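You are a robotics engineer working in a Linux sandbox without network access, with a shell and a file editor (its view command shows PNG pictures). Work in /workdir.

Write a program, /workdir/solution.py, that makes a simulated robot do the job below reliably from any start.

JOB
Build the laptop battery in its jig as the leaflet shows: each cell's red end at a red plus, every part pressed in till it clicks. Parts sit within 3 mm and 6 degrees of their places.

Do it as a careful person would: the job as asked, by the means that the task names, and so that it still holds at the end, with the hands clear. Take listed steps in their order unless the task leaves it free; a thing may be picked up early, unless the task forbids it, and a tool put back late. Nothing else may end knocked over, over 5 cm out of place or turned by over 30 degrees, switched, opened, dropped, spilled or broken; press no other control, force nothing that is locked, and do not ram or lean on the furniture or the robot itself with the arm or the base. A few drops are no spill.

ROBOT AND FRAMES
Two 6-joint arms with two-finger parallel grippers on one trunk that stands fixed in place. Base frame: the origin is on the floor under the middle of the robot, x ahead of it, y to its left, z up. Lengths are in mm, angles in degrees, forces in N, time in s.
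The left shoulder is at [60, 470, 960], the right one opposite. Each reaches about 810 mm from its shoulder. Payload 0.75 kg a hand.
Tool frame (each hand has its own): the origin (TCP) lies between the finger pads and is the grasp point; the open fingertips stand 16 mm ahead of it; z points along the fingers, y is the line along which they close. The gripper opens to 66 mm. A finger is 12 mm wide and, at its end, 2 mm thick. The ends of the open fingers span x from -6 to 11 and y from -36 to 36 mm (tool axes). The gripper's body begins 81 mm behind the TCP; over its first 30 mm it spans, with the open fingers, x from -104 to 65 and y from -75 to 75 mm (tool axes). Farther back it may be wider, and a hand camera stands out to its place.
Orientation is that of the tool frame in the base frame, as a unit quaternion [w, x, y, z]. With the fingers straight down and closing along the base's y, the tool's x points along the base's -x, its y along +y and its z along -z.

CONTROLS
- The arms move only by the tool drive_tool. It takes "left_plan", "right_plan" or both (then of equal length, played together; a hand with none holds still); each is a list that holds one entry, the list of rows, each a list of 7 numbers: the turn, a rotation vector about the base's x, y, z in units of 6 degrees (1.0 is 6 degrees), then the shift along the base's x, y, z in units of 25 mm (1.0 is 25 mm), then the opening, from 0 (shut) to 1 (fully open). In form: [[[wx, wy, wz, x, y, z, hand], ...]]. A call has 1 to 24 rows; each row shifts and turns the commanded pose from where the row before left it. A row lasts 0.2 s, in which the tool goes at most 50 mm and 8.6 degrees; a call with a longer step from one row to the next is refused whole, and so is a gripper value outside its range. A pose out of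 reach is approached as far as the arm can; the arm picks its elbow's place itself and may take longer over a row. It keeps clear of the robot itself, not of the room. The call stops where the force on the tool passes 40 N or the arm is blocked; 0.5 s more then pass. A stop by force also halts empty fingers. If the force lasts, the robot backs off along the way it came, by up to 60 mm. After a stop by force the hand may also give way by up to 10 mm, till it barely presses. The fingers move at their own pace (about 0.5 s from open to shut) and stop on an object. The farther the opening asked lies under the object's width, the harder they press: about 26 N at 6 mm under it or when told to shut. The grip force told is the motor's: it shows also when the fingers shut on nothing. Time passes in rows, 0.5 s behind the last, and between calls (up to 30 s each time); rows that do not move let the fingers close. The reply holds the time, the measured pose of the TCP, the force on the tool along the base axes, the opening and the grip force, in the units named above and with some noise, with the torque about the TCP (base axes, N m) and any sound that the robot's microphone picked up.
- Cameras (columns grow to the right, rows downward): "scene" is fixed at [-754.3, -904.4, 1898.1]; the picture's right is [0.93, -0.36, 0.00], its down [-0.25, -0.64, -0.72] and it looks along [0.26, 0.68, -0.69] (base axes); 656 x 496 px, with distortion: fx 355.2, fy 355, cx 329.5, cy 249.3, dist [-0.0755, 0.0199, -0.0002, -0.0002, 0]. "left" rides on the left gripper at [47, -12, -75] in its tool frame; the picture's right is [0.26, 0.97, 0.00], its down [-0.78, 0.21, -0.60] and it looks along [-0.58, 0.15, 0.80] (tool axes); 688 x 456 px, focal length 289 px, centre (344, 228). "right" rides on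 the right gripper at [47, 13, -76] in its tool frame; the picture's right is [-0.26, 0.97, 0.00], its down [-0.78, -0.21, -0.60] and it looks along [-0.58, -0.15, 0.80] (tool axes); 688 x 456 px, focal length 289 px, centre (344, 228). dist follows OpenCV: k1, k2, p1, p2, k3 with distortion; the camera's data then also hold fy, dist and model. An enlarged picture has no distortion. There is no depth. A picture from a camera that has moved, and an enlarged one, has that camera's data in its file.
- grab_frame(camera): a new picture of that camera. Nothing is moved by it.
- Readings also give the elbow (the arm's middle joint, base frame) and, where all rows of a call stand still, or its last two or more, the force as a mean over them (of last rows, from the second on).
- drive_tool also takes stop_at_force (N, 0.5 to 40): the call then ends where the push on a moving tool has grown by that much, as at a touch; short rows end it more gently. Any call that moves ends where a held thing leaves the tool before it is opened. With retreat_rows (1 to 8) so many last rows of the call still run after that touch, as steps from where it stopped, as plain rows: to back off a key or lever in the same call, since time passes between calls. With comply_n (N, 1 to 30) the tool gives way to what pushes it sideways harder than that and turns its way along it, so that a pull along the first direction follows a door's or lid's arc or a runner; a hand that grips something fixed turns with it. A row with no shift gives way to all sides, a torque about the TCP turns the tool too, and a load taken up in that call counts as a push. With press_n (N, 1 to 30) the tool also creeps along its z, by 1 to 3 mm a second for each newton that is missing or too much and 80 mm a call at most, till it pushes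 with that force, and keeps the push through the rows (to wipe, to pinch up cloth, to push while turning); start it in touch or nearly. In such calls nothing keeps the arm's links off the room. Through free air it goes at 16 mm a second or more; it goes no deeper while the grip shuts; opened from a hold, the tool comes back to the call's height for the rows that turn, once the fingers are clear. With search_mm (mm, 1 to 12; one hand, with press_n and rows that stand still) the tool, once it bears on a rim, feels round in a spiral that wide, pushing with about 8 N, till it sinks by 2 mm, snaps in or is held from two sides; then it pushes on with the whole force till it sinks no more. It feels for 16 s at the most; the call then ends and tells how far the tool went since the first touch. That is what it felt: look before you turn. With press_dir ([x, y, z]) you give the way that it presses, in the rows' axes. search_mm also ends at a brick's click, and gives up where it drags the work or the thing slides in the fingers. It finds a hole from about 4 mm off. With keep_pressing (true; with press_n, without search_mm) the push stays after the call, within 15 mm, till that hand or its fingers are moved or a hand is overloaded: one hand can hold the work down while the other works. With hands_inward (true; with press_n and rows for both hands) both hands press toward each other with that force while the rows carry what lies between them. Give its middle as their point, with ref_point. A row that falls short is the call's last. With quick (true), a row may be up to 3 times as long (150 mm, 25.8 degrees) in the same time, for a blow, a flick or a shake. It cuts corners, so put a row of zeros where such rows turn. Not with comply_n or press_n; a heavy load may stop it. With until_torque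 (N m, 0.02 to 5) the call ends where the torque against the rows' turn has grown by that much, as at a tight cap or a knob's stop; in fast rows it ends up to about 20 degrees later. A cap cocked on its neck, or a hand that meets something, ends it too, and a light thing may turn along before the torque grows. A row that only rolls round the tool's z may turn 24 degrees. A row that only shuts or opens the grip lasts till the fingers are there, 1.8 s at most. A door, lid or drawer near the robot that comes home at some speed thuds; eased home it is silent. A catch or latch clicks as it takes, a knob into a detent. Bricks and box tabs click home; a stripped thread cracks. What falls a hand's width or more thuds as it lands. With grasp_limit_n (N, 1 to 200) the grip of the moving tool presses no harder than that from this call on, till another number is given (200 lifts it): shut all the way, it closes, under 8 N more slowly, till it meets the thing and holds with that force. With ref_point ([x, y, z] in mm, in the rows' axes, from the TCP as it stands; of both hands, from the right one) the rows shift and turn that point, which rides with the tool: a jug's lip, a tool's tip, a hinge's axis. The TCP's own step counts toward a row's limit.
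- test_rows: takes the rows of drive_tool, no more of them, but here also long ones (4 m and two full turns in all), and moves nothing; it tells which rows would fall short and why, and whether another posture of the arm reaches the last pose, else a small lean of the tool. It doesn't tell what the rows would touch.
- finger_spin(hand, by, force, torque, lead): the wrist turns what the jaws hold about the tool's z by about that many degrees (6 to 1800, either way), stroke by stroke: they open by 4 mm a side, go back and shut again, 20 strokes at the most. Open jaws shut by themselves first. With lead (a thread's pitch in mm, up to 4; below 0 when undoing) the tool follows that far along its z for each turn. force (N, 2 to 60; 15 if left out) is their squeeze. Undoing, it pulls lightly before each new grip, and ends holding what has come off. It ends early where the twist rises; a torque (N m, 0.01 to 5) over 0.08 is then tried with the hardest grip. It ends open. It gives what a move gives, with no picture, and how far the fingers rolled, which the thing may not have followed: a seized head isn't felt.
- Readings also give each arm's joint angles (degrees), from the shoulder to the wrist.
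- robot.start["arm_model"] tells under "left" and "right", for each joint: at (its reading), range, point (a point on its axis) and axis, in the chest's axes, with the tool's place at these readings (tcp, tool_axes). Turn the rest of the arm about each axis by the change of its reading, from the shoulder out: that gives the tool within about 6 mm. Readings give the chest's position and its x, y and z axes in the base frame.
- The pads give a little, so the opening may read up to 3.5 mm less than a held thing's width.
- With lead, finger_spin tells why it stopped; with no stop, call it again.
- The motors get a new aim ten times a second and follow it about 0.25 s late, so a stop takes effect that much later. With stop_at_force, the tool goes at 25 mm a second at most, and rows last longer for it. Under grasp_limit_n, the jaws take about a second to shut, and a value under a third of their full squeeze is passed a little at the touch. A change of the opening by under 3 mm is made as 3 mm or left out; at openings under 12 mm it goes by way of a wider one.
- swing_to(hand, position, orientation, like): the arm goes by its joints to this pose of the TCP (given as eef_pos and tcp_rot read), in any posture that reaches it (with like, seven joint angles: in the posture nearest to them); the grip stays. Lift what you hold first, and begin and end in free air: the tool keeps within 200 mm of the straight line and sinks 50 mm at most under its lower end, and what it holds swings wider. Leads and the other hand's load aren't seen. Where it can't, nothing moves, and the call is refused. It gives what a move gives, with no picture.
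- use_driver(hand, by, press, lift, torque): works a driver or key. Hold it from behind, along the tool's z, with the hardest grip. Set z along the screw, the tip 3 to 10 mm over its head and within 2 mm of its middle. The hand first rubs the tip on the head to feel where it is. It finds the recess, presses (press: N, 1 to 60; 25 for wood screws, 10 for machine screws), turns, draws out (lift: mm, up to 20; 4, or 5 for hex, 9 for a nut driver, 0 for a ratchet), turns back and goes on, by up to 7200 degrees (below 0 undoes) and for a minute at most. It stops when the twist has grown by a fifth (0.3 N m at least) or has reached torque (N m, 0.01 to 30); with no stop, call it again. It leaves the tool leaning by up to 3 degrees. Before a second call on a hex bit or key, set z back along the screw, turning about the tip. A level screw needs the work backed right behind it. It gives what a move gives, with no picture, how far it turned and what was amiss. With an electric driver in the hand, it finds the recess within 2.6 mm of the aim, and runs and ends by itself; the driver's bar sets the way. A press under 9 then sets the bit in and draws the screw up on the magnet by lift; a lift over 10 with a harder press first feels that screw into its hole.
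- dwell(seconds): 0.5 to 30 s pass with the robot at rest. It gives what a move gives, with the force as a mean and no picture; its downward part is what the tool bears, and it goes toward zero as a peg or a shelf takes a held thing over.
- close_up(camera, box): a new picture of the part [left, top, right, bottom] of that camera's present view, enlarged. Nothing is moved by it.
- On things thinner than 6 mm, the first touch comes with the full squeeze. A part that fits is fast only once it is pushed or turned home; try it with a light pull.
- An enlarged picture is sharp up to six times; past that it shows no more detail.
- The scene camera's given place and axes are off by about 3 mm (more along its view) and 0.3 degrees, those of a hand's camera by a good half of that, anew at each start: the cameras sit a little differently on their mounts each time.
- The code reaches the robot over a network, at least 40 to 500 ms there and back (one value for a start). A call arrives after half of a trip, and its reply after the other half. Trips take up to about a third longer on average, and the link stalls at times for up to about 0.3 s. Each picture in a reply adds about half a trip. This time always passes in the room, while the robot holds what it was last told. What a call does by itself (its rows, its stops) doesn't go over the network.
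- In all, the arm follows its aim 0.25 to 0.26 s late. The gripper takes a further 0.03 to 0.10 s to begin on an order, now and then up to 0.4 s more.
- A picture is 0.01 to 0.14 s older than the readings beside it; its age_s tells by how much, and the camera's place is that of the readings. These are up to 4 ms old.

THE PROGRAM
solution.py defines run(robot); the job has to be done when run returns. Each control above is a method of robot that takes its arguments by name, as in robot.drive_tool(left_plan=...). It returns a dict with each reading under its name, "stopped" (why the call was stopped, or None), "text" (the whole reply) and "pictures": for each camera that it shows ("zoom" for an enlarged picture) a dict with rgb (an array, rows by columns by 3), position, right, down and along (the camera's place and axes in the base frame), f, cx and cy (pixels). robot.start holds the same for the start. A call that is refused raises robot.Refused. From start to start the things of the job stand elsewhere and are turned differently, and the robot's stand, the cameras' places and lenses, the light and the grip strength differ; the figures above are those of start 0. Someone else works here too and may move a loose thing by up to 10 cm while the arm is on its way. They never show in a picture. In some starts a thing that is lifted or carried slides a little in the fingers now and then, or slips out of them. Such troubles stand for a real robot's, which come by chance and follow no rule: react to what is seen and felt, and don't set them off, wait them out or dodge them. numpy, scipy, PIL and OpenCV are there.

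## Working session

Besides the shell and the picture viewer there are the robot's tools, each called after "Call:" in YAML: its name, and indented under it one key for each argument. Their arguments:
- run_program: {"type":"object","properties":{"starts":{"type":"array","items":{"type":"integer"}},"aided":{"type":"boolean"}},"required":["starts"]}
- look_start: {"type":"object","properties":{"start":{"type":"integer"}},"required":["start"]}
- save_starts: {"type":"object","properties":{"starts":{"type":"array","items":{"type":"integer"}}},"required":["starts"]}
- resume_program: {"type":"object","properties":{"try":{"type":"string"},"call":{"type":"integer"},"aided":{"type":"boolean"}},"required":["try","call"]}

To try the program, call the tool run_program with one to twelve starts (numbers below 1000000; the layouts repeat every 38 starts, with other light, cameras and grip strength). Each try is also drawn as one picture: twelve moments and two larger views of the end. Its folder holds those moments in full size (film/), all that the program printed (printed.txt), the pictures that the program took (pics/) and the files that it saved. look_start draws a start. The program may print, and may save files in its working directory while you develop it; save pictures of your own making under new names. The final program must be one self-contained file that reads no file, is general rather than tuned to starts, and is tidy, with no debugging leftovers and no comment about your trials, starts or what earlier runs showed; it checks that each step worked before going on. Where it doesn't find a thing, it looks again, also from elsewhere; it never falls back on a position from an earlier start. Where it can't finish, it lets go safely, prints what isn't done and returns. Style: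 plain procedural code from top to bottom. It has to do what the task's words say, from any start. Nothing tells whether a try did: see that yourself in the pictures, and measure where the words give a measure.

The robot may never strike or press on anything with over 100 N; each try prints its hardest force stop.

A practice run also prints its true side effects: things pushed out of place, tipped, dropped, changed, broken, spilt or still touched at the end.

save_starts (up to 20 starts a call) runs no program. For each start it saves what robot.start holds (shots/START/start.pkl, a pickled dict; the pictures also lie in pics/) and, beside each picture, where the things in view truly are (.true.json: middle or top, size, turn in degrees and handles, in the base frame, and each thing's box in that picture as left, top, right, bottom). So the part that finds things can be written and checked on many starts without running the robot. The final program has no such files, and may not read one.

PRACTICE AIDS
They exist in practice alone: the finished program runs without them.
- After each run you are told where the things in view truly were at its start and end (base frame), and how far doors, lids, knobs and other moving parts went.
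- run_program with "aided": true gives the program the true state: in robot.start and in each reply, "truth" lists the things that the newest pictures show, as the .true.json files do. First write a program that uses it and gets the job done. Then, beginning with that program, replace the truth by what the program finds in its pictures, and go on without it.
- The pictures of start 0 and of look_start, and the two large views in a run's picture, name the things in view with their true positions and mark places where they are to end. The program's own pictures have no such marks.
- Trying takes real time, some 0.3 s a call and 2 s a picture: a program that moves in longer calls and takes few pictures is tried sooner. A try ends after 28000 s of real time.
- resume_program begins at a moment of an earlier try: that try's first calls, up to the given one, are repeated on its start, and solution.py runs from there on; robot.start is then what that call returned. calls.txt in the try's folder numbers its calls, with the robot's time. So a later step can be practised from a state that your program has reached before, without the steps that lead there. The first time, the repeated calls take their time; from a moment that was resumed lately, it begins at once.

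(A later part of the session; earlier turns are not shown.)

```bash
cd /workdir; cat > solution.py <<'EOF'
import numpy as np
from scipy.spatial.transform import Rotation as Rot

def quat2R(q): return Rot.from_quat([q[1],q[2],q[3],q[0]]).as_matrix()
def R2quat(R):
    q=Rot.from_matrix(R).as_quat(); return [float(q[3]),float(q[0]),float(q[1]),float(q[2])]

def run(robot):
    s=robot.start
    print(s.get('truth'))
    r=robot.close_up(camera='scene',box=[520,130,630,240])
    print(r['text']); print({k:(v if k!='rgb' else v.shape) for k,v in r['pictures']['zoom'].items()})
    r=robot.close_up(camera='scene',box=[430,180,570,290])
    r=robot.close_up(camera='right',box=[330,310,688,456])
    r=robot.close_up(camera='right',box=[230,140,470,320])
    r=robot.close_up(camera='left',box=[30,40,270,200])
    print(r['text']); print({k:(v if k!='rgb' else v.shape) for k,v in r['pictures']['zoom'].items()})
    # turn right hand so that the camera looks forward-up
    R0=np.array([[-1,0,0],[0,1,0],[0,0,-1.]])
    Rt=Rot.from_euler('y',-30,degrees=True).as_matrix()@R0
    r=robot.swing_to(hand='right',position=[520,-80,950],orientation=R2quat(Rt))
    print(r['text'])
    r=robot.grab_frame(camera='right')
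    print(r['text'])
    r=robot.drive_tool(right_plan=[[[0,0,0,0,0,0,0]]])
    print(r['text']); print(r.keys(), r['pictures'].keys())
EOF
```

```text
(no output)
```

Call:
run_program:
  starts: [0]
  aided: true

```text
start 0: the program ran to its end; ended at 4 s after 8 calls; force stops 0; side effects: none; picture: runs/002_start0/film.png
truly, at the start (base frame, mm): controller board middle [382.0, -237.0, 750.0], turned -52.0 degrees; battery connector middle [366.0, -97.0, 753.0], turned 149.0 degrees; contact plate middle [428.0, -103.0, 757.0], turned -90.0 degrees; contact plate middle [428.0, -153.0, 757.0], turned -90.0 degrees; battery cell middle [470.0, 493.0, 749.0], turned 149.0 degrees; battery cell middle [468.0, 342.0, 757.0], turned 90.0 degrees; battery cell middle [521.0, 438.0, 749.0], turned 3.0 degrees; battery cell middle [366.0, 264.0, 757.0], turned 84.0 degrees; battery cell middle [468.0, 252.0, 757.0], turned -90.0 degrees; battery cell middle [573.0, 235.0, 757.0], turned 22.0 degrees; battery lid middle [596.0, -113.0, 755.0], turned -95.0 degrees; battery shell middle [477.0, 72.0, 758.0], turned -90.0 degrees; battery parts board middle [513.0, 72.0, 748.0], turned -90.0 degrees
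truly, at the end (base frame, mm): controller board middle [382.0, -237.0, 750.0], turned -52.0 degrees; battery connector middle [366.0, -97.0, 753.0], turned 149.0 degrees; contact plate middle [428.0, -103.0, 757.0], turned -90.0 degrees; battery cell middle [470.0, 493.0, 749.0], turned 149.0 degrees; battery cell middle [468.0, 342.0, 757.0], turned 90.0 degrees; battery cell middle [521.0, 438.0, 749.0], turned 3.0 degrees; battery cell middle [366.0, 264.0, 757.0], turned 84.0 degrees; battery cell middle [468.0, 252.0, 757.0], turned -90.0 degrees; battery cell middle [573.0, 235.0, 757.0], turned 22.0 degrees; battery lid middle [596.0, -113.0, 755.0], turned -95.0 degrees; battery shell middle [477.0, 72.0, 758.0], turned -90.0 degrees; battery parts board middle [513.0, 72.0, 748.0], turned -90.0 degrees; battery leaflet middle [829.0, 34.0, 873.0], turned -97.0 degrees
9343, -0.3565,  0.    ]), 'down': array([-0.246 , -0.6447, -0.7237]), 'along': array([ 0.258 ,  0.6762, -0.6901]), 'f': 1529.9, 'cx': -774.5, 'cy': 542.5, 'age_s': 0.111, 'rgb': (502, 656, 3)}
2.85 times; it has an f, cx and cy of its own
{'position': array([ 321.4,  294.6, 1093.2]), 'right': array([-0.255 ,  0.9668,  0.0149]), 'down': array([0.7886, 0.1991, 0.5818]), 'along': array([ 0.5595,  0.1602, -0.8132]), 'f': 823.2, 'cx': 896.9, 'cy': 535.8, 'age_s': 0.089, 'rgb': (456, 688, 3)}
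time_s: 2.5
left_eef_pos: [367.6, 306.9, 1016.7]
left_tcp_rot: [-0.011, 0.001, 1.0, 0.005]
left_contact_force: [-2.0, 2.0, -0.7]
left_moment: [-0.1, -0.08, -0.03]
left_width: 65.9
left_grip_force: 0.0
left_joint angles: [27.9, -0.7, 0.0, 99.1, 0.0, 82.9, 27.8]
left_elbow: [109.0, 443.9, 1261.1]
right_eef_pos: [515.9, -84.1, 936.5]
right_tcp_rot: [0.244, 0.003, 0.97, -0.011]
right_contact_force: [-10.2, -10.6, -1.5]
right_moment: [0.03, 0.13, -0.12]
right_width: 65.9
right_grip_force: 0.0
right_joint angles: [47.2, 39.1, 0.0, 59.1, -23.5, 64.8, 54.4]
right_elbow: [220.1, -297.0, 1155.0]
chest position: [0.1, 0.1, 960.2]
chest axes: [[1.0, 0.0, 0.0], [0.0, 1.0, 0.0], [0.0, 0.0, 1.0]]
taken
time_s: 3.9
left_eef_pos: [367.6, 306.9, 1016.7]
left_tcp_rot: [-0.011, 0.001, 1.0, 0.005]
left_contact_force: [-1.7, -0.3, -1.2]
left_mean force: [-1.9, 1.03, -0.66]
left_moment: [-0.1, -0.13, 0.0]
left_width: 65.9
left_grip_force: 0.1
left_joint angles: [27.9, -0.7, 0.0, 99.1, 0.0, 82.9, 27.8]
left_elbow: [109.0, 443.9, 1261.1]
right_eef_pos: [516.5, -83.9, 936.8]
right_tcp_rot: [0.244, 0.001, 0.97, -0.011]
right_contact_force: [-9.1, -8.2, -0.5]
right_mean force: [-8.71, -9.11, -1.24]
right_moment: [-0.01, 0.14, -0.16]
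right_width: 0.0
right_grip_force: 19.3
right_joint angles: [47.2, 39.1, 0.0, 59.1, -23.6, 64.6, 54.2]
right_elbow: [220.1, -297.0, 1155.0]
right joints allow a turn about the tool's z of: [120.0, -230.0]
chest position: [0.1, 0.1, 960.2]
chest axes: [[1.0, 0.0, 0.0], [0.0, 1.0, 0.0], [0.0, 0.0, 1.0]]
dict_keys(['stopped', 'text', 'time_s', 'left_eef_pos', 'left_tcp_rot', 'left_contact_force', 'left_mean force', 'left_moment', 'left_width', 'left_grip_force', 'left_joint angles', 'left_elbow', 'right_eef_pos', 'right_tcp_rot', 'right_contact_force', 'right_mean force', 'right_moment', 'right_width', 'right_grip_force', 'right_joint angles', 'right_elbow', "right joints allow a turn about the tool's z of", 'chest position', 'chest axes', 'truth', 'pictures']) dict_keys([])
```

```bash
cd /workdir; ls -R runs/002_start0; cat runs/002_start0/calls.txt; head -c 3000 runs/002_start0/printed.txt
```

```text
runs/002_start0:
calls.txt
film
film.png
pics
printed.txt
solution.py

runs/002_start0/film:
00_0s.png
01_0s.png
02_0s.png
03_0s.png
04_0s.png
05_0s.png
06_4s.png
07_4s.png
08_4s.png
09_4s.png
10_4s.png
11_4s.png

runs/002_start0/pics:
000_left.json
000_left.png
000_right.json
000_right.png
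000_scene.json
000_scene.png
001_zoom.json
001_zoom.png
002_zoom.json
002_zoom.png
003_zoom.json
003_zoom.png
004_zoom.json
004_zoom.png
005_zoom.json
005_zoom.png
007_right.json
007_right.png
1 0.1 s close_up
2 0.3 s close_up
3 0.5 s close_up
4 0.7 s close_up
5 0.9 s close_up
6 2.5 s swing_to
7 2.6 s grab_frame
8 3.9 s drive_tool
[{'name': 'controller board', 'centre': [382.0, -237.0, 750.0], 'size': [120.0, 5.0, 18.0], 'yaw': -52.0, 'tilt': 90, 'foot_top_z': [748.0, 753.0]}, {'name': 'battery connector', 'centre': [366.0, -97.0, 753.0], 'size': [31.0, 11.0, 17.0], 'yaw': 149.0, 'tilt': 90, 'foot_top_z': [748.0, 759.0]}, {'name': 'contact plate', 'centre': [428.0, -103.0, 757.0], 'size': [4.0, 44.0, 18.0], 'yaw': -90.0, 'tilt': 0, 'foot_top_z': [748.0, 766.0]}, {'name': 'contact plate', 'centre': [428.0, -153.0, 757.0], 'size': [4.0, 44.0, 18.0], 'yaw': -90.0, 'tilt': 0, 'foot_top_z': [748.0, 766.0]}, {'name': 'battery cell', 'centre': [470.0, 493.0, 749.0], 'size': [65.0, 18.0, 18.0], 'yaw': 149.0, 'tilt': 24, 'foot_top_z': [737.0, 761.0]}, {'name': 'battery cell', 'centre': [468.0, 342.0, 757.0], 'size': [65.0, 18.0, 18.0], 'yaw': 90.0, 'tilt': 0, 'foot_top_z': [748.0, 766.0]}, {'name': 'battery cell', 'centre': [521.0, 438.0, 749.0], 'size': [65.0, 18.0, 18.0], 'yaw': 3.0, 'tilt': 0, 'foot_top_z': [740.0, 758.0]}, {'name': 'battery cell', 'centre': [366.0, 264.0, 757.0], 'size': [65.0, 18.0, 18.0], 'yaw': 84.0, 'tilt': 0, 'foot_top_z': [748.0, 766.0]}, {'name': 'battery cell', 'centre': [468.0, 252.0, 757.0], 'size': [65.0, 18.0, 18.0], 'yaw': -90.0, 'tilt': 0, 'foot_top_z': [748.0, 766.0]}, {'name': 'battery cell', 'centre': [573.0, 235.0, 757.0], 'size': [65.0, 18.0, 18.0], 'yaw': 22.0, 'tilt': 0, 'foot_top_z': [748.0, 766.0]}, {'name': 'battery lid', 'centre': [596.0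, -113.0, 755.0], 'size': [234.0, 56.0, 13.0], 'yaw': -95.0, 'tilt': 0, 'foot_top_z': [748.0, 761.0]}, {'name': 'battery shell', 'centre': [477.0, 72.0, 758.0], 'size': [234.0, 74.0, 20.0], 'yaw': -90.0, 'tilt': 0, 'foot_top_z': [748.0, 768.0]}, {'name': 'battery parts board', 'centre': [513.0, 72.0, 748.0], 'size': [640.0, 300.0, 16.0], 'yaw': -90.0, 'tilt': 0, 'foot_top_z': [740.0, 756.0]}]
4.31 times; it has an f, cx and cy of its own
{'position': array([-754.3, -904.4, 1898.1]), 'right': array([ 0.9343, -0.3565,  0.    ]), 'down': array([-0.246 , -0.6447, -0.7237]), 'along': array([ 0.258 ,  0.6762, -0.6901]), 'f': 1529.9, 'cx': -774.5, 'cy': 542.5, 'age_s': 0.111, 'rgb': (502, 656, 3)}
2.85 times; it has an f, cx and cy of its own
{'position': array([ 321.4,  294.6, 1093.2]), 'right': array([-0.255 ,  0.9668,  0.0149]), 'down': array([0.7886, 0.1991, 0.5818]), 'along': array([ 0.5595,  0.1602, -0.8132]), 'f': 823.2, 'cx': 896.9, 'cy': 535.8, 'age_s': 0.089, 'rgb': (456, 688, 3)}
time_s: 2.5
left_eef_pos: [367.6, 306.9, 1016.7]
left_tcp_rot: [-0.011, 0.001, 1.0, 0.005]
left_contact_force: [-2.0, 2.0, -0.7]
left_moment: [-0.1, -0.08, -0.03]
left_width: 65.9
left_grip_force: 0.0
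left_joint angles: [27.9, -0.7, 0.0, 99.1, 0.0, 82.9, 27.8]
left_elbow: [109.0, 443.9, 1261.1]
right_eef_pos: [515.9, -84.1, 936.5]
right_tcp_rot: [0.244, 0.003, 0.97, -0.011]
right_contact_force: [-10.2, -10.6, -1.5]
right_moment: [0.03, 0.13, -0.12]
right_width: 65.9
right_grip_force: 0.0
right_joint angles: [47.2, 39.1, 0.0,
```

View /workdir/runs/002_start0/film.png

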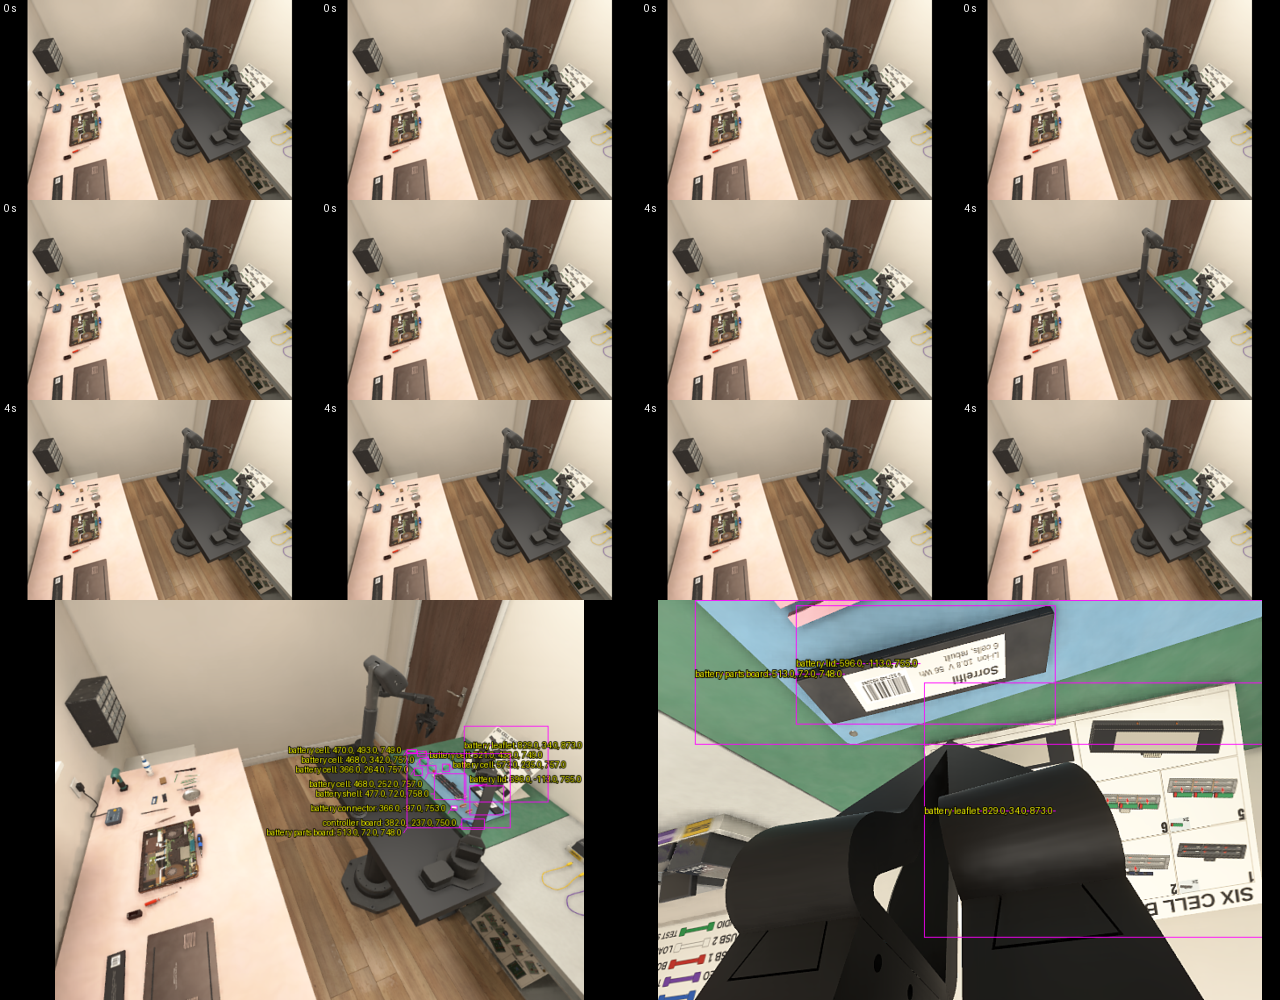

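View /workdir/runs/002_start0/pics/001_zoom.png

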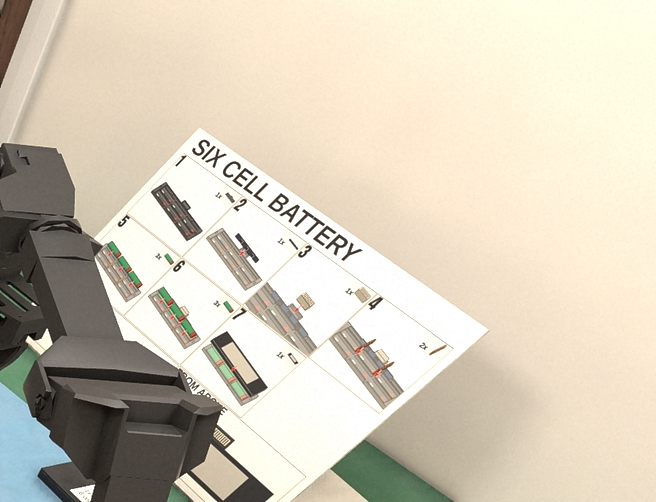

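View /workdir/runs/002_start0/pics/004_zoom.png

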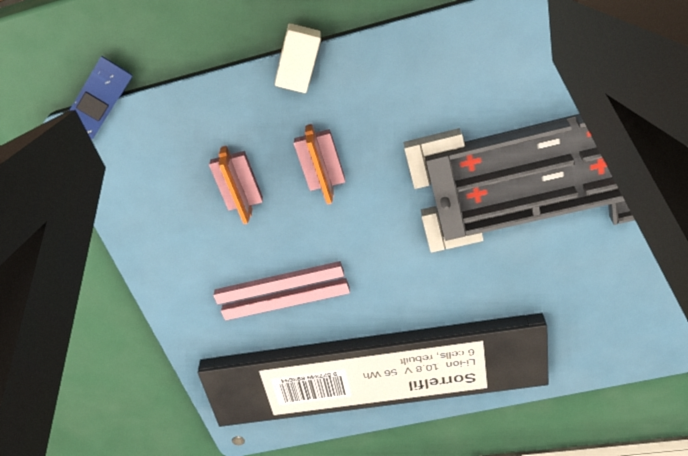

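View /workdir/runs/002_start0/pics/005_zoom.png

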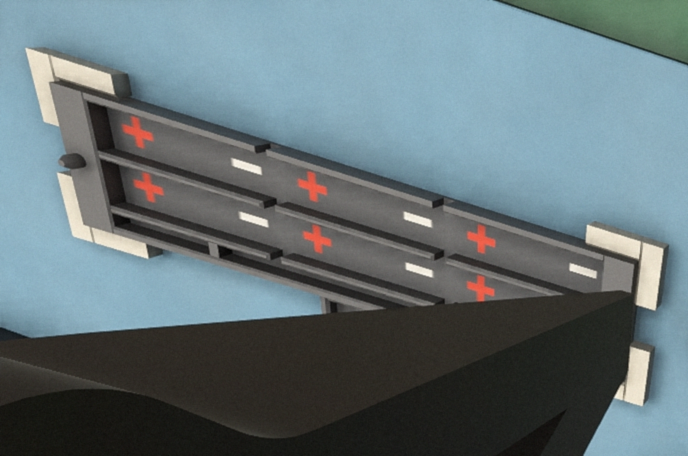

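View /workdir/runs/002_start0/pics/007_right.png

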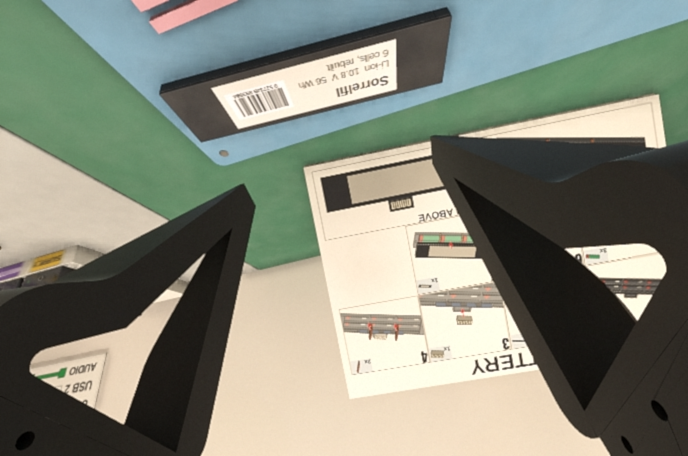

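```bash
cd /workdir; cat > solution.py <<'EOF'
import numpy as np
from scipy.spatial.transform import Rotation as Rot

def quat2R(q): return Rot.from_quat([q[1],q[2],q[3],q[0]]).as_matrix()
def R2quat(R):
    q=Rot.from_matrix(R).as_quat(); return [float(q[3]),float(q[0]),float(q[1]),float(q[2])]
R0=np.array([[-1,0,0],[0,1,0],[0,0,-1.]])
def proj(p,X):
    d=np.array(X)-p['position']
    return np.array([p['cx']+p['f']*(d@p['right'])/(d@p['along']),p['cy']+p['f']*(d@p['down'])/(d@p['along'])])
def run(robot):
    s=robot.start
    Rt=Rot.from_euler('y',-75,degrees=True).as_matrix()@R0
    r=robot.swing_to(hand='right',position=[560,34,980],orientation=R2quat(Rt))
    r=robot.grab_frame(camera='right')
    print(r['text'])
    p=r['pictures']['right']
    n=np.array([np.cos(np.radians(-7)),np.sin(np.radians(-7)),0]); u=np.array([-n[1],n[0],0])
    up=(n*193+np.array([0,0,265.]))
    c=np.array([829,34,873.])
    for j,v in enumerate([0.25,-0.05,-0.33]):
      for i,a in enumerate([150,50,-50,-150]):
        X=c+u*a+up*v
        # aim so that X lies between the fingers, high in the picture
        Rt=Rot.from_euler('y',-60,degrees=True).as_matrix()@R0
        cam=np.array([47,13,-76.])
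        d=np.array([-0.25,-0.07,0.96])*260
        pos=X-Rt@(cam+d)
        try:
            r=robot.swing_to(hand='right',position=pos.tolist(),orientation=R2quat(Rt))
        except robot.Refused as e:
            print('refused',e); continue
        r=robot.close_up(camera='right',box=[250,50,440,190])
EOF
```

```text
(no output)
```

Call:
run_program:
  starts: [0]
  aided: true

```text
start 0: the program ran to its end; ended at 11 s after 18 calls; force stops 0; side effects: none; picture: runs/003_start0/film.png
truly, at the start (base frame, mm): controller board middle [382.0, -237.0, 750.0], turned -52.0 degrees; battery connector middle [366.0, -97.0, 753.0], turned 149.0 degrees; contact plate middle [428.0, -103.0, 757.0], turned -90.0 degrees; contact plate middle [428.0, -153.0, 757.0], turned -90.0 degrees; battery cell middle [470.0, 493.0, 749.0], turned 149.0 degrees; battery cell middle [468.0, 342.0, 757.0], turned 90.0 degrees; battery cell middle [521.0, 438.0, 749.0], turned 3.0 degrees; battery cell middle [366.0, 264.0, 757.0], turned 84.0 degrees; battery cell middle [468.0, 252.0, 757.0], turned -90.0 degrees; battery cell middle [573.0, 235.0, 757.0], turned 22.0 degrees; battery lid middle [596.0, -113.0, 755.0], turned -95.0 degrees; battery shell middle [477.0, 72.0, 758.0], turned -90.0 degrees; battery parts board middle [513.0, 72.0, 748.0], turned -90.0 degrees
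truly, at the end (base frame, mm): controller board middle [382.0, -237.0, 750.0], turned -52.0 degrees; battery connector middle [366.0, -97.0, 753.0], turned 149.0 degrees; contact plate middle [428.0, -103.0, 757.0], turned -90.0 degrees; battery cell middle [470.0, 493.0, 749.0], turned 149.0 degrees; battery cell middle [468.0, 342.0, 757.0], turned 90.0 degrees; battery cell middle [521.0, 438.0, 749.0], turned 3.0 degrees; battery cell middle [366.0, 264.0, 757.0], turned 84.0 degrees; battery cell middle [468.0, 252.0, 757.0], turned -90.0 degrees; battery cell middle [573.0, 235.0, 757.0], turned 22.0 degrees; battery lid middle [596.0, -113.0, 755.0], turned -95.0 degrees; battery parts board middle [513.0, 72.0, 748.0], turned -90.0 degrees; battery shell middle [477.0, 72.0, 758.0], turned -90.0 degrees; battery leaflet middle [829.0, 34.0, 873.0], turned -97.0 degrees
taken
refused it found no way there; nothing moved
refused it found no way there; nothing moved
refused it found no way there; nothing moved
refused it found no way there; nothing moved
refused it found no way there; nothing moved
refused it found no way there; nothing moved
refused it found no way there; nothing moved
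refused it found no way there; nothing moved
```

```bash
cd /workdir; ls runs/003_start0/pics; cat > mont.py <<'EOF'
import sys,cv2,numpy as np
def montage(files,cols=2,scale=1.0,rot=False):
    ims=[]
    for f in files:
        im=cv2.imread(f)
        if rot: im=im[::-1,::-1].copy()
        im=cv2.resize(im,None,fx=scale,fy=scale,interpolation=cv2.INTER_AREA if scale<1 else cv2.INTER_CUBIC)
        cv2.putText(im,f.split('/')[-1][:-4],(3,14),cv2.FONT_HERSHEY_SIMPLEX,0.5,(0,255,255),1)
        ims.append(im)
    h=max(i.shape[0] for i in ims); w=max(i.shape[1] for i in ims)
    rows=(len(ims)+cols-1)//cols
    out=np.zeros((h*rows,w*cols,3),np.uint8)
    for k,im in enumerate(ims):
        out[(k//cols)*h:(k//cols)*h+im.shape[0],(k%cols)*w:(k%cols)*w+im.shape[1]]=im
    return out
if __name__=='__main__':
    out,cols,scale,rot=sys.argv[1],int(sys.argv[2]),float(sys.argv[3]),int(sys.argv[4])
    cv2.imwrite(out,montage(sys.argv[5:],cols,scale,rot))
EOF
python3 mont.py /tmp/m.png 2 1 1 $(ls runs/003_start0/pics/*.png | grep -v 000_)
```

```text
000_left.json
000_left.png
000_right.json
000_right.png
000_scene.json
000_scene.png
002_right.json
002_right.png
007_zoom.json
007_zoom.png
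013_zoom.json
013_zoom.png
017_zoom.json
017_zoom.png
019_zoom.json
019_zoom.png
```

View /tmp/m.png

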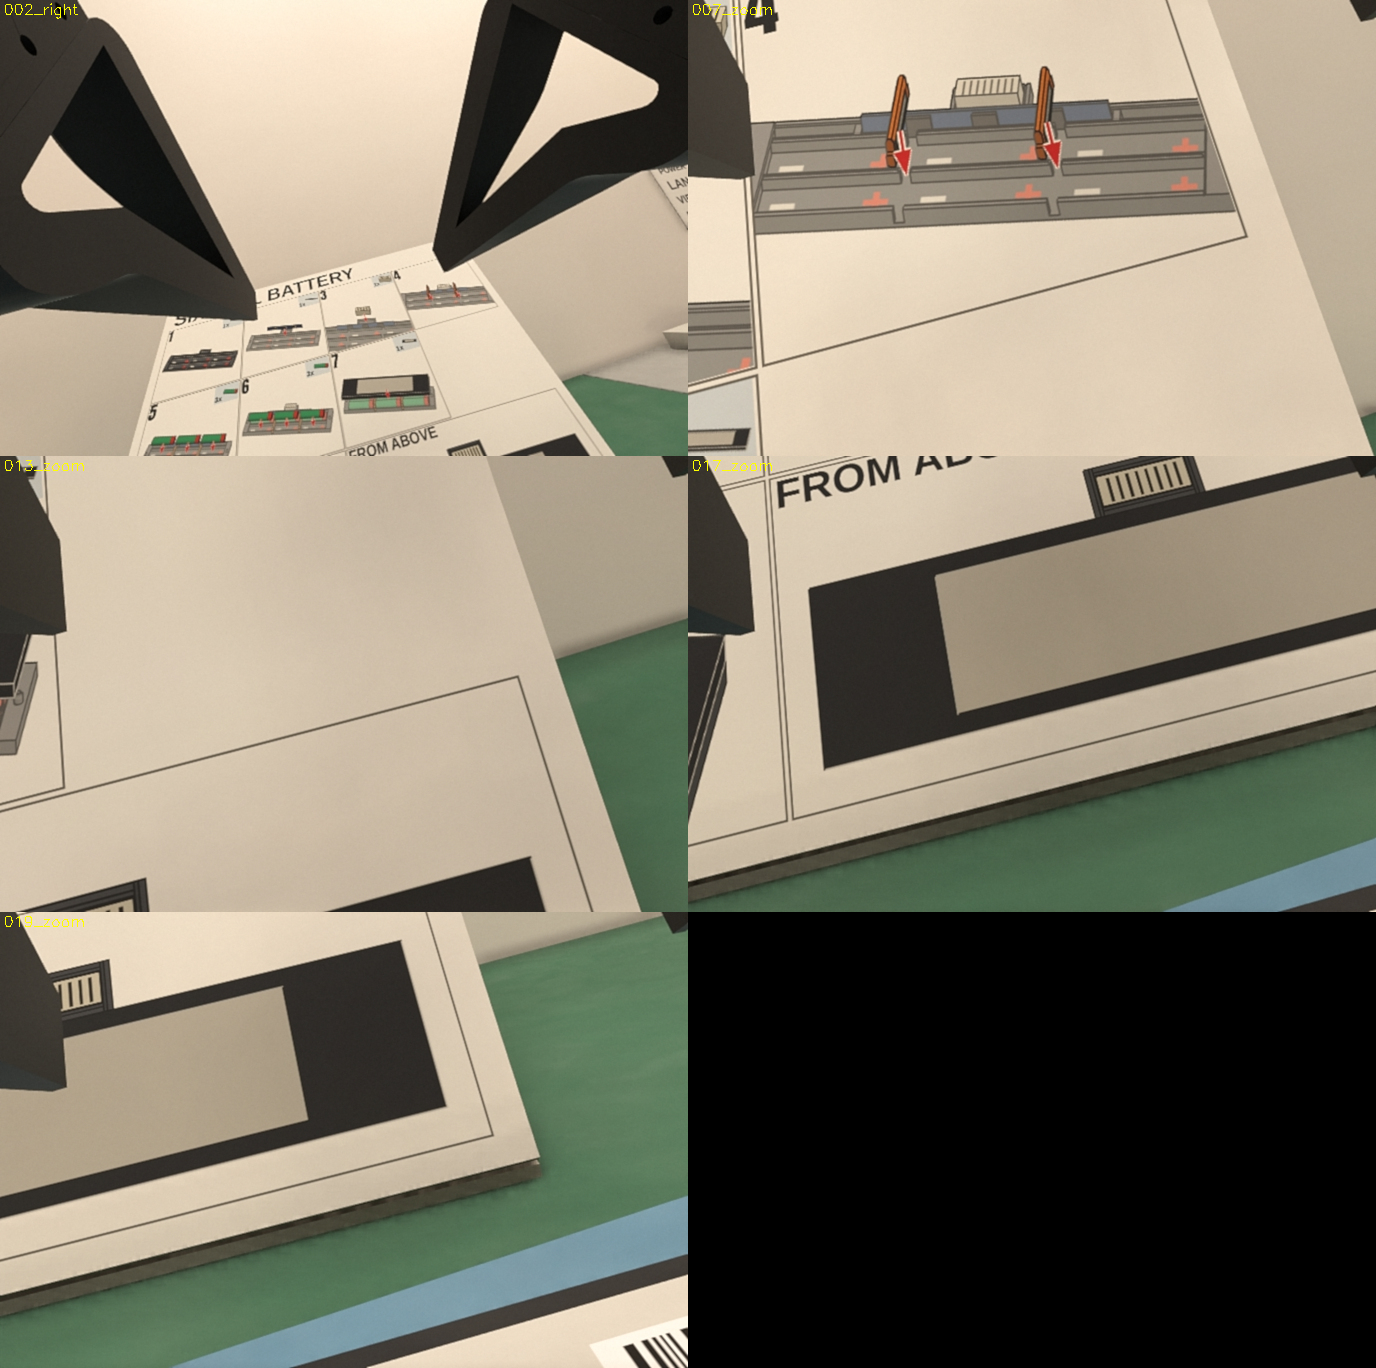

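```bash
cd /workdir; cat > solution.py <<'EOF'
import numpy as np
from scipy.spatial.transform import Rotation as Rot

def quat2R(q): return Rot.from_quat([q[1],q[2],q[3],q[0]]).as_matrix()
def R2quat(R):
    q=Rot.from_matrix(R).as_quat(); return [float(q[3]),float(q[0]),float(q[1]),float(q[2])]
R0=np.array([[-1,0,0],[0,1,0],[0,0,-1.]])
def proj(p,X):
    d=np.array(X)-p['position']
    return np.array([p['cx']+p['f']*(d@p['right'])/(d@p['along']),p['cy']+p['f']*(d@p['down'])/(d@p['along'])])
def run(robot):
    s=robot.start
    Rt=Rot.from_euler('y',-55,degrees=True).as_matrix()@R0
    r=robot.swing_to(hand='right',position=[640,60,990],orientation=R2quat(Rt))
    r=robot.grab_frame(camera='right')
    for b in ([250,130,364,206],[200,130,314,206],[320,130,434,206],[200,70,314,146],[280,70,394,146],[360,70,474,146]):
        r=robot.close_up(camera='right',box=b)
    r=robot.swing_to(hand='right',position=[400,-100,950],orientation=R2quat(R0))
    def show(t,r): print(t,r['time_s'],r['right_eef_pos'],np.round(Rot.from_matrix(quat2R(r['right_tcp_rot'])@R0.T).as_rotvec(degrees=True),2),r['right_contact_force'],r['stopped'])
    show('swing',r)
    for i in range(3):
        r=robot.drive_tool(right_plan=[[[0,0,0,0,0,0,1]]]); show('zero',r)
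    for d in ([0,0,1],[0,0,1],[0,0,-1],[0,0,-1],[0,0,-1],[1,0,0],[1,0,0],[1,0,0],[1,0,0],[-1,0,0],[-1,0,0],[-1,0,0],[-1,0,0],[0,1,0],[0,1,0],[0,1,0],[0,1,0],[0,1,0],[0,-1,0],[0,-1,0],[0,-1,0],[0,-1,0],[0,-1,0]):
        r=robot.drive_tool(right_plan=[[[0,0,0,*[x*2/25 for x in d],1]]]); show(str(d),r)
    for d in ([0,0,1],[0,0,-1],[1,0,0],[-1,0,0],[0,1,0],[0,-1,0]):
        r=robot.drive_tool(right_plan=[[[0,0,0,*[x*30/25 for x in d],1]]]); show('30'+str(d),r)
        r=robot.dwell(seconds=1); show('dwell',r)
    print(r['text'])
EOF
```

```text
(no output)
```

Call:
run_program:
  starts: [0]
  aided: true

```text
start 0: the program crashed; ended at 0 s after 1 calls; force stops 0; side effects: none; picture: runs/004_start0/film.png
truly, at the start (base frame, mm): controller board middle [382.0, -237.0, 750.0], turned -52.0 degrees; battery connector middle [366.0, -97.0, 753.0], turned 149.0 degrees; contact plate middle [428.0, -103.0, 757.0], turned -90.0 degrees; contact plate middle [428.0, -153.0, 757.0], turned -90.0 degrees; battery cell middle [470.0, 493.0, 749.0], turned 149.0 degrees; battery cell middle [468.0, 342.0, 757.0], turned 90.0 degrees; battery cell middle [521.0, 438.0, 749.0], turned 3.0 degrees; battery cell middle [366.0, 264.0, 757.0], turned 84.0 degrees; battery cell middle [468.0, 252.0, 757.0], turned -90.0 degrees; battery cell middle [573.0, 235.0, 757.0], turned 22.0 degrees; battery lid middle [596.0, -113.0, 755.0], turned -95.0 degrees; battery shell middle [477.0, 72.0, 758.0], turned -90.0 degrees; battery parts board middle [513.0, 72.0, 748.0], turned -90.0 degrees
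truly, at the end (base frame, mm): controller board middle [382.0, -237.0, 750.0], turned -52.0 degrees; battery connector middle [366.0, -97.0, 753.0], turned 149.0 degrees; contact plate middle [428.0, -103.0, 757.0], turned -90.0 degrees; contact plate middle [428.0, -153.0, 757.0], turned -90.0 degrees; battery cell middle [470.0, 493.0, 749.0], turned 149.0 degrees; battery cell middle [468.0, 342.0, 757.0], turned 90.0 degrees; battery cell middle [521.0, 438.0, 749.0], turned 3.0 degrees; battery cell middle [366.0, 264.0, 757.0], turned 84.0 degrees; battery cell middle [468.0, 252.0, 757.0], turned -90.0 degrees; battery cell middle [573.0, 235.0, 757.0], turned 22.0 degrees; battery lid middle [596.0, -113.0, 755.0], turned -95.0 degrees; battery shell middle [477.0, 72.0, 758.0], turned -90.0 degrees; battery parts board middle [513.0, 72.0, 748.0], turned -90.0 degrees
Traceback (most recent call last):
  File "solution.py", line 14, in run
    r=robot.swing_to(hand='right',position=[640,60,990],orientation=R2quat(Rt))
Refused: it found no way there; nothing moved
```

```bash
cd /workdir; cat > kin.py <<'EOF'
import numpy as np
from scipy.spatial.transform import Rotation as Rot
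R0=np.array([[-1,0,0],[0,1,0],[0,0,-1.]])
def quat2R(q): return Rot.from_quat([q[1],q[2],q[3],q[0]]).as_matrix()
def R2quat(R):
    q=Rot.from_matrix(R).as_quat(); return [float(q[3]),float(q[0]),float(q[1]),float(q[2])]
def rot(v): return Rot.from_rotvec(v).as_matrix()
def fk(m,q,chest=(0,0,960)):
    R=np.eye(3); t=np.zeros(3); pts=[];axs=[]
    for p,a,q0,qq in zip(m['point'],m['axis'],m['at'],q):
        p=np.array(p);a=np.array(a)
        pts.append(R@p+t+chest);axs.append(R@a)
        if np.linalg.norm(a)<.5: continue
        Ri=rot(a/np.linalg.norm(a)*np.radians(qq-q0))
        t=R@(p-Ri@p)+t; R=R@Ri
    return R@np.array(m['tcp'])+t+chest, R@np.array(m['tool_axes']).T, np.array(pts), np.array(axs)
def ik(m,p,R,q0=None,iters=60):
    q=np.array(m['at'] if q0 is None else q0,float); lo,hi=np.array(m['range']).T
    for i in range(iters):
        pp,RR,pts,axs=fk(m,q)
        e=np.r_[p-pp,200*Rot.from_matrix(R@RR.T).as_rotvec()]
        if np.linalg.norm(e)<.05: break
        J=np.vstack([np.cross(axs,pp-pts).T,200*axs.T])
        dq=np.linalg.solve(J.T@J+100*np.eye(7),J.T@e)
        dq*=min(1,.4/np.abs(dq).max())
        q=np.clip(q+np.degrees(dq),lo,hi)
    return q,np.linalg.norm(e)
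EOF
python3 -c "
from kin import *
import pickle
s=pickle.load(open('shots/0/start.pkl','rb'))
m=s['arm_model']['right']
print(fk(m,[47.2, 39.1, 0.0, 59.1, -23.5, 64.8, 54.4])[:2], quat2R([0.244, 0.003, 0.97, -0.011]))
P=np.array(m['point']); print(np.linalg.norm(np.diff(P,axis=0),axis=1), np.linalg.norm(P[5]-m['tcp']),np.linalg.norm(P[5]-P[3]))
for r in (300,400,500,550,580,590,600,610):
    q,e=ik(m,np.array([60+r*.707,-470+r*.707,757]),R0); print(r,q.round(1),round(e,2))
for i in range(20):
    s=pickle.load(open(f'shots/{i}/start.pkl','rb'))
    print(s['arm_model']['right']['point'][1],s['arm_model']['left']['point'][1],s['pictures']['left']['f'],s['pictures']['right']['f'],s['pictures']['left']['rgb'].shape,s['pictures']['scene']['rgb'].shape, s['left_width'],end=' ')
    for h in ('left','right'):
        p=s['pictures'][h]; R=quat2R(s[h+'_tcp_rot']); print((R.T@(p['position']-s[h+'_eef_pos'])).round(1),(R.T@p['along']).round(2),(R.T@p['right']).round(2),'dist' in p,end=' ')
    print()
"
```

```text
(array([515.75506377, -83.94847562, 936.31109754]), array([[-8.81870889e-01,  1.06759178e-02,  4.71336791e-01],
       [-4.23207760e-05,  9.99775563e-01, -2.27404476e-02],
       [-4.71465401e-01, -2.01528732e-02, -8.81652994e-01]])) [[-8.80977367e-01  1.11816712e-02  4.73026267e-01]
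 [ 4.51744313e-04  9.99740147e-01 -2.27911002e-02]
 [-4.73158192e-01 -1.98647565e-02 -8.80753494e-01]]
[ 48.1          0.         305.88863987 200.03132255  99.93167666
 104.7324687 ] 199.75980576682588 299.9629810493288
300 [4.500e+01 2.010e+01 0.000e+00 1.319e+02 1.000e-01 2.810e+01 4.490e+01] 0.0
400 [ 45.   31.2   0.  108.6   0.   40.3  44.9] 0.0
500 [45.  45.1  0.  80.   0.  54.9 44.9] 0.03
550 [45.  54.6  0.  60.8  0.  64.6 44.9] 0.0
580 [45.  62.4  0.  44.8  0.  72.7 44.9] 0.01
590 [45.  66.   0.  37.6  0.  76.4 44.9] 0.04
600 [45.  70.   0.  27.4  0.  81.6 44.9] 12.36
610 [45.  70.   0.  16.4  0.  87.1 45. ] 75.18
[60.0, -470.0, 0.0] [60.0, 470.0, 0.0] 288.8 288.8 (456, 688, 3) (496, 656, 3) 65.9 [ 47.9 -11.4 -75.7] [-0.58  0.15  0.8 ] [0.26 0.97 0.  ] False [ 48.4  12.6 -76.8] [-0.58 -0.16  0.8 ] [-0.26  0.97  0.  ] False 
[60.0, -470.0, 0.0] [60.0, 470.0, 0.0] 288.8 288.8 (456, 688, 3) (496, 656, 3) 66.0 [ 47.8 -11.5 -75.2] [-0.58  0.15  0.8 ] [ 0.26  0.97 -0.  ] False [ 48.5  12.6 -76.7] [-0.58 -0.15  0.8 ] [-0.26  0.97 -0.  ] False 
[60.0, -470.0, 0.0] [60.0, 470.0, 0.0] 288.8 288.8 (456, 688, 3) (496, 656, 3) 66.1 [ 47.6 -11.4 -75.4] [-0.58  0.15  0.8 ] [0.26 0.97 0.  ] False [ 48.3  12.5 -76.6] [-0.58 -0.15  0.8 ] [-0.26  0.97  0.  ] False 
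[60.0, -470.0, 0.0] [60.0, 470.0, 0.0] 288.8 288.8 (456, 688, 3) (496, 656, 3) 66.0 [ 47.5 -11.3 -75.4] [-0.58  0.15  0.8 ] [0.26 0.97 0.  ] False [ 48.6  12.6 -76.3] [-0.58 -0.15  0.8 ] [-0.26  0.97  0.  ] False 
[60.0, -470.0, 0.0] [60.0, 470.0, 0.0] 288.8 288.8 (456, 688, 3) (496, 656, 3) 66.0 [ 47.7 -11.5 -75.8] [-0.58  0.15  0.8 ] [ 0.26  0.97 -0.  ] False [ 48.5  12.6 -76.5] [-0.58 -0.15  0.8 ] [-0.26  0.97  0.  ] False 
[60.0, -470.0, 0.0] [60.0, 470.0, 0.0] 288.8 288.8 (456, 688, 3) (496, 656, 3) 66.0 [ 47.7 -11.2 -75.5] [-0.58  0.15  0.8 ] [0.25 0.97 0.  ] False [ 48.7  12.4 -76.6] [-0.58 -0.15  0.8 ] [-0.26  0.97 -0.  ] False 
[60.0, -470.0, 0.0] [60.0, 470.0, 0.0] 288.8 288.8 (456, 688, 3) (496, 656, 3) 66.0 [ 47.7 -11.4 -75.6] [-0.58  0.15  0.8 ] [0.26 0.97 0.  ] False [ 48.5  12.5 -76.4] [-0.58 -0.15  0.8 ] [-0.26  0.97 -0.  ] False 
[60.0, -470.0, 0.0] [60.0, 470.0, 0.0] 288.8 288.8 (456, 688, 3) (496, 656, 3) 65.9 [ 47.8 -11.3 -75.6] [-0.58  0.15  0.8 ] [ 0.26  0.97 -0.  ] False [ 48.3  12.5 -76.7] [-0.58 -0.15  0.8 ] [-0.25  0.97 -0.  ] False 
[60.0, -470.0, 0.0] [60.0, 470.0, 0.0] 288.8 288.8 (456, 688, 3) (496, 656, 3) 66.1 [ 47.4 -11.4 -75.5] [-0.58  0.15  0.8 ] [ 0.26  0.97 -0.  ] False [ 48.6  12.8 -76.6] [-0.58 -0.15  0.8 ] [-0.26  0.97 -0.  ] False 
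[60.0, -470.0, 0.0] [60.0, 470.0, 0.0] 288.8 288.8 (456, 688, 3) (496, 656, 3) 65.9 [ 47.5 -11.7 -75.5] [-0.58  0.15  0.8 ] [0.26 0.97 0.  ] False [ 48.3  12.5 -76.7] [-0.58 -0.15  0.8 ] [-0.25  0.97  0.  ] False 
[60.0, -470.0, 0.0] [60.0, 470.0, 0.0] 288.8 288.8 (456, 688, 3) (496, 656, 3) 66.0 [ 47.7 -11.3 -75.8] [-0.58  0.15  0.8 ] [0.26 0.97 0.  ] False [ 48.5  12.5 -76.4] [-0.58 -0.15  0.8 ] [-0.26  0.97  0.  ] False 
[60.0, -470.0, 0.0] [60.0, 470.0, 0.0] 288.8 288.8 (456, 688, 3) (496, 656, 3) 66.0 [ 47.6 -11.4 -75.5] [-0.58  0.15  0.8 ] [ 0.26  0.97 -0.  ] False [ 48.2  12.5 -76.8] [-0.58 -0.15  0.8 ] [-0.26  0.97  0.  ] False 
[60.0, -470.0, 0.0] [60.0, 470.0, 0.0] 288.8 288.8 (456, 688, 3) (496, 656, 3) 66.0 [ 47.7 -11.6 -75.3] [-0.58  0.15  0.8 ] [ 0.26  0.97 -0.  ] False [ 48.6  12.5 -76.5] [-0.58 -0.15  0.8 ] [-0.26  0.97 -0.  ] False 
[60.0, -470.0, 0.0] [60.0, 470.0, 0.0] 288.8 288.8 (456, 688, 3) (496, 656, 3) 65.9 [ 47.6 -11.3 -75.5] [-0.58  0.15  0.8 ] [0.26 0.97 0.  ] False [ 48.6  12.5 -76.5] [-0.58 -0.15  0.8 ] [-0.25  0.97  0.  ] False 
[60.0, -470.0, 0.0] [60.0, 470.0, 0.0] 288.8 288.8 (456, 688, 3) (496, 656, 3) 65.9 [ 47.6 -11.5 -75.7] [-0.58  0.15  0.8 ] [0.26 0.97 0.  ] False [ 48.5  12.5 -76.7] [-0.58 -0.15  0.8 ] [-0.25  0.97  0.  ] False 
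[60.0, -470.0, 0.0] [60.0, 470.0, 0.0] 288.8 288.8 (456, 688, 3) (496, 656, 3) 66.1 [ 47.7 -11.4 -75.8] [-0.58  0.15  0.8 ] [0.26 0.97 0.  ] False [ 48.3  12.4 -76.4] [-0.58 -0.15  0.8 ] [-0.26  0.97 -0.  ] False 
[60.0, -470.0, 0.0] [60.0, 470.0, 0.0] 288.8 288.8 (456, 688, 3) (496, 656, 3) 66.0 [ 47.6 -11.1 -75.6] [-0.58  0.15  0.8 ] [0.26 0.97 0.  ] False [ 48.4  12.6 -76.6] [-0.58 -0.16  0.8 ] [-0.26  0.97  0.  ] False 
[60.0, -470.0, 0.0] [60.0, 470.0, 0.0] 288.8 288.8 (456, 688, 3) (496, 656, 3) 66.0 [ 47.7 -11.3 -75.5] [-0.58  0.15  0.8 ] [0.26 0.97 0.  ] False [ 48.5  12.3 -76.7] [-0.58 -0.15  0.8 ] [-0.26  0.97 -0.  ] False 
[60.0, -470.0, 0.0] [60.0, 470.0, 0.0] 288.8 288.8 (456, 688, 3) (496, 656, 3) 66.1 [ 47.6 -11.3 -76. ] [-0.58  0.15  0.8 ] [ 0.26  0.97 -0.  ] False [ 48.6  12.3 -76.5] [-0.58 -0.15  0.8 ] [-0.26  0.97 -0.  ] False 
[60.0, -470.0, 0.0] [60.0, 470.0, 0.0] 288.8 288.8 (456, 688, 3) (496, 656, 3) 66.0 [ 47.7 -11.3 -75.5] [-0.58  0.15  0.8 ] [0.26 0.97 0.  ] False [ 48.4  12.4 -76.6] [-0.58 -0.15  0.8 ] [-0.26  0.97 -0.  ] False 
```

```bash
cd /workdir; cat kin.py > solution.py; cat >> solution.py <<'EOF'
def proj(p,X):
    d=np.array(X)-p['position']
    return np.array([p['cx']+p['f']*(d@p['right'])/(d@p['along']),p['cy']+p['f']*(d@p['down'])/(d@p['along'])])
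def run(robot):
    s=robot.start
    Rt=Rot.from_euler('yz',[-62,-25],degrees=True).as_matrix()@R0
    r=robot.swing_to(hand='left',position=[650,150,990],orientation=R2quat(Rt))
    r=robot.grab_frame(camera='left')
    for b in ([250,130,364,206],[200,130,314,206],[320,130,434,206],[200,70,314,146],[280,70,394,146],[360,70,474,146],[280,10,394,86],[360,10,474,86]):
        r=robot.close_up(camera='left',box=b)
    r=robot.swing_to(hand='right',position=[400,-100,950],orientation=R2quat(R0))
    def show(t,r): print(t,r['time_s'],r['right_eef_pos'],np.round(Rot.from_matrix(quat2R(r['right_tcp_rot'])@R0.T).as_rotvec(degrees=True),2),r['right_contact_force'],r['stopped'])
    show('swing',r)
    for i in range(3):
        r=robot.drive_tool(right_plan=[[[0,0,0,0,0,0,1]]]); show('zero',r)
    for d in ([0,0,1],[0,0,1],[0,0,-1],[0,0,-1],[0,0,-1],[1,0,0],[1,0,0],[1,0,0],[1,0,0],[-1,0,0],[-1,0,0],[-1,0,0],[-1,0,0],[0,1,0],[0,1,0],[0,1,0],[0,1,0],[0,1,0],[0,-1,0],[0,-1,0],[0,-1,0],[0,-1,0],[0,-1,0]):
        r=robot.drive_tool(right_plan=[[[0,0,0,*[x*2/25 for x in d],1]]]); show(str(d),r)
    for d in ([0,0,1],[0,0,-1],[-1,0,0],[1,0,0],[0,-1,0],[0,1,0]):
        r=robot.drive_tool(right_plan=[[[0,0,0,*[x*30/25 for x in d],1]]]); show('30'+str(d),r)
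        r=robot.dwell(seconds=1); show('dwell',r)
    print(r['text'])
EOF
```

```text
(no output)
```

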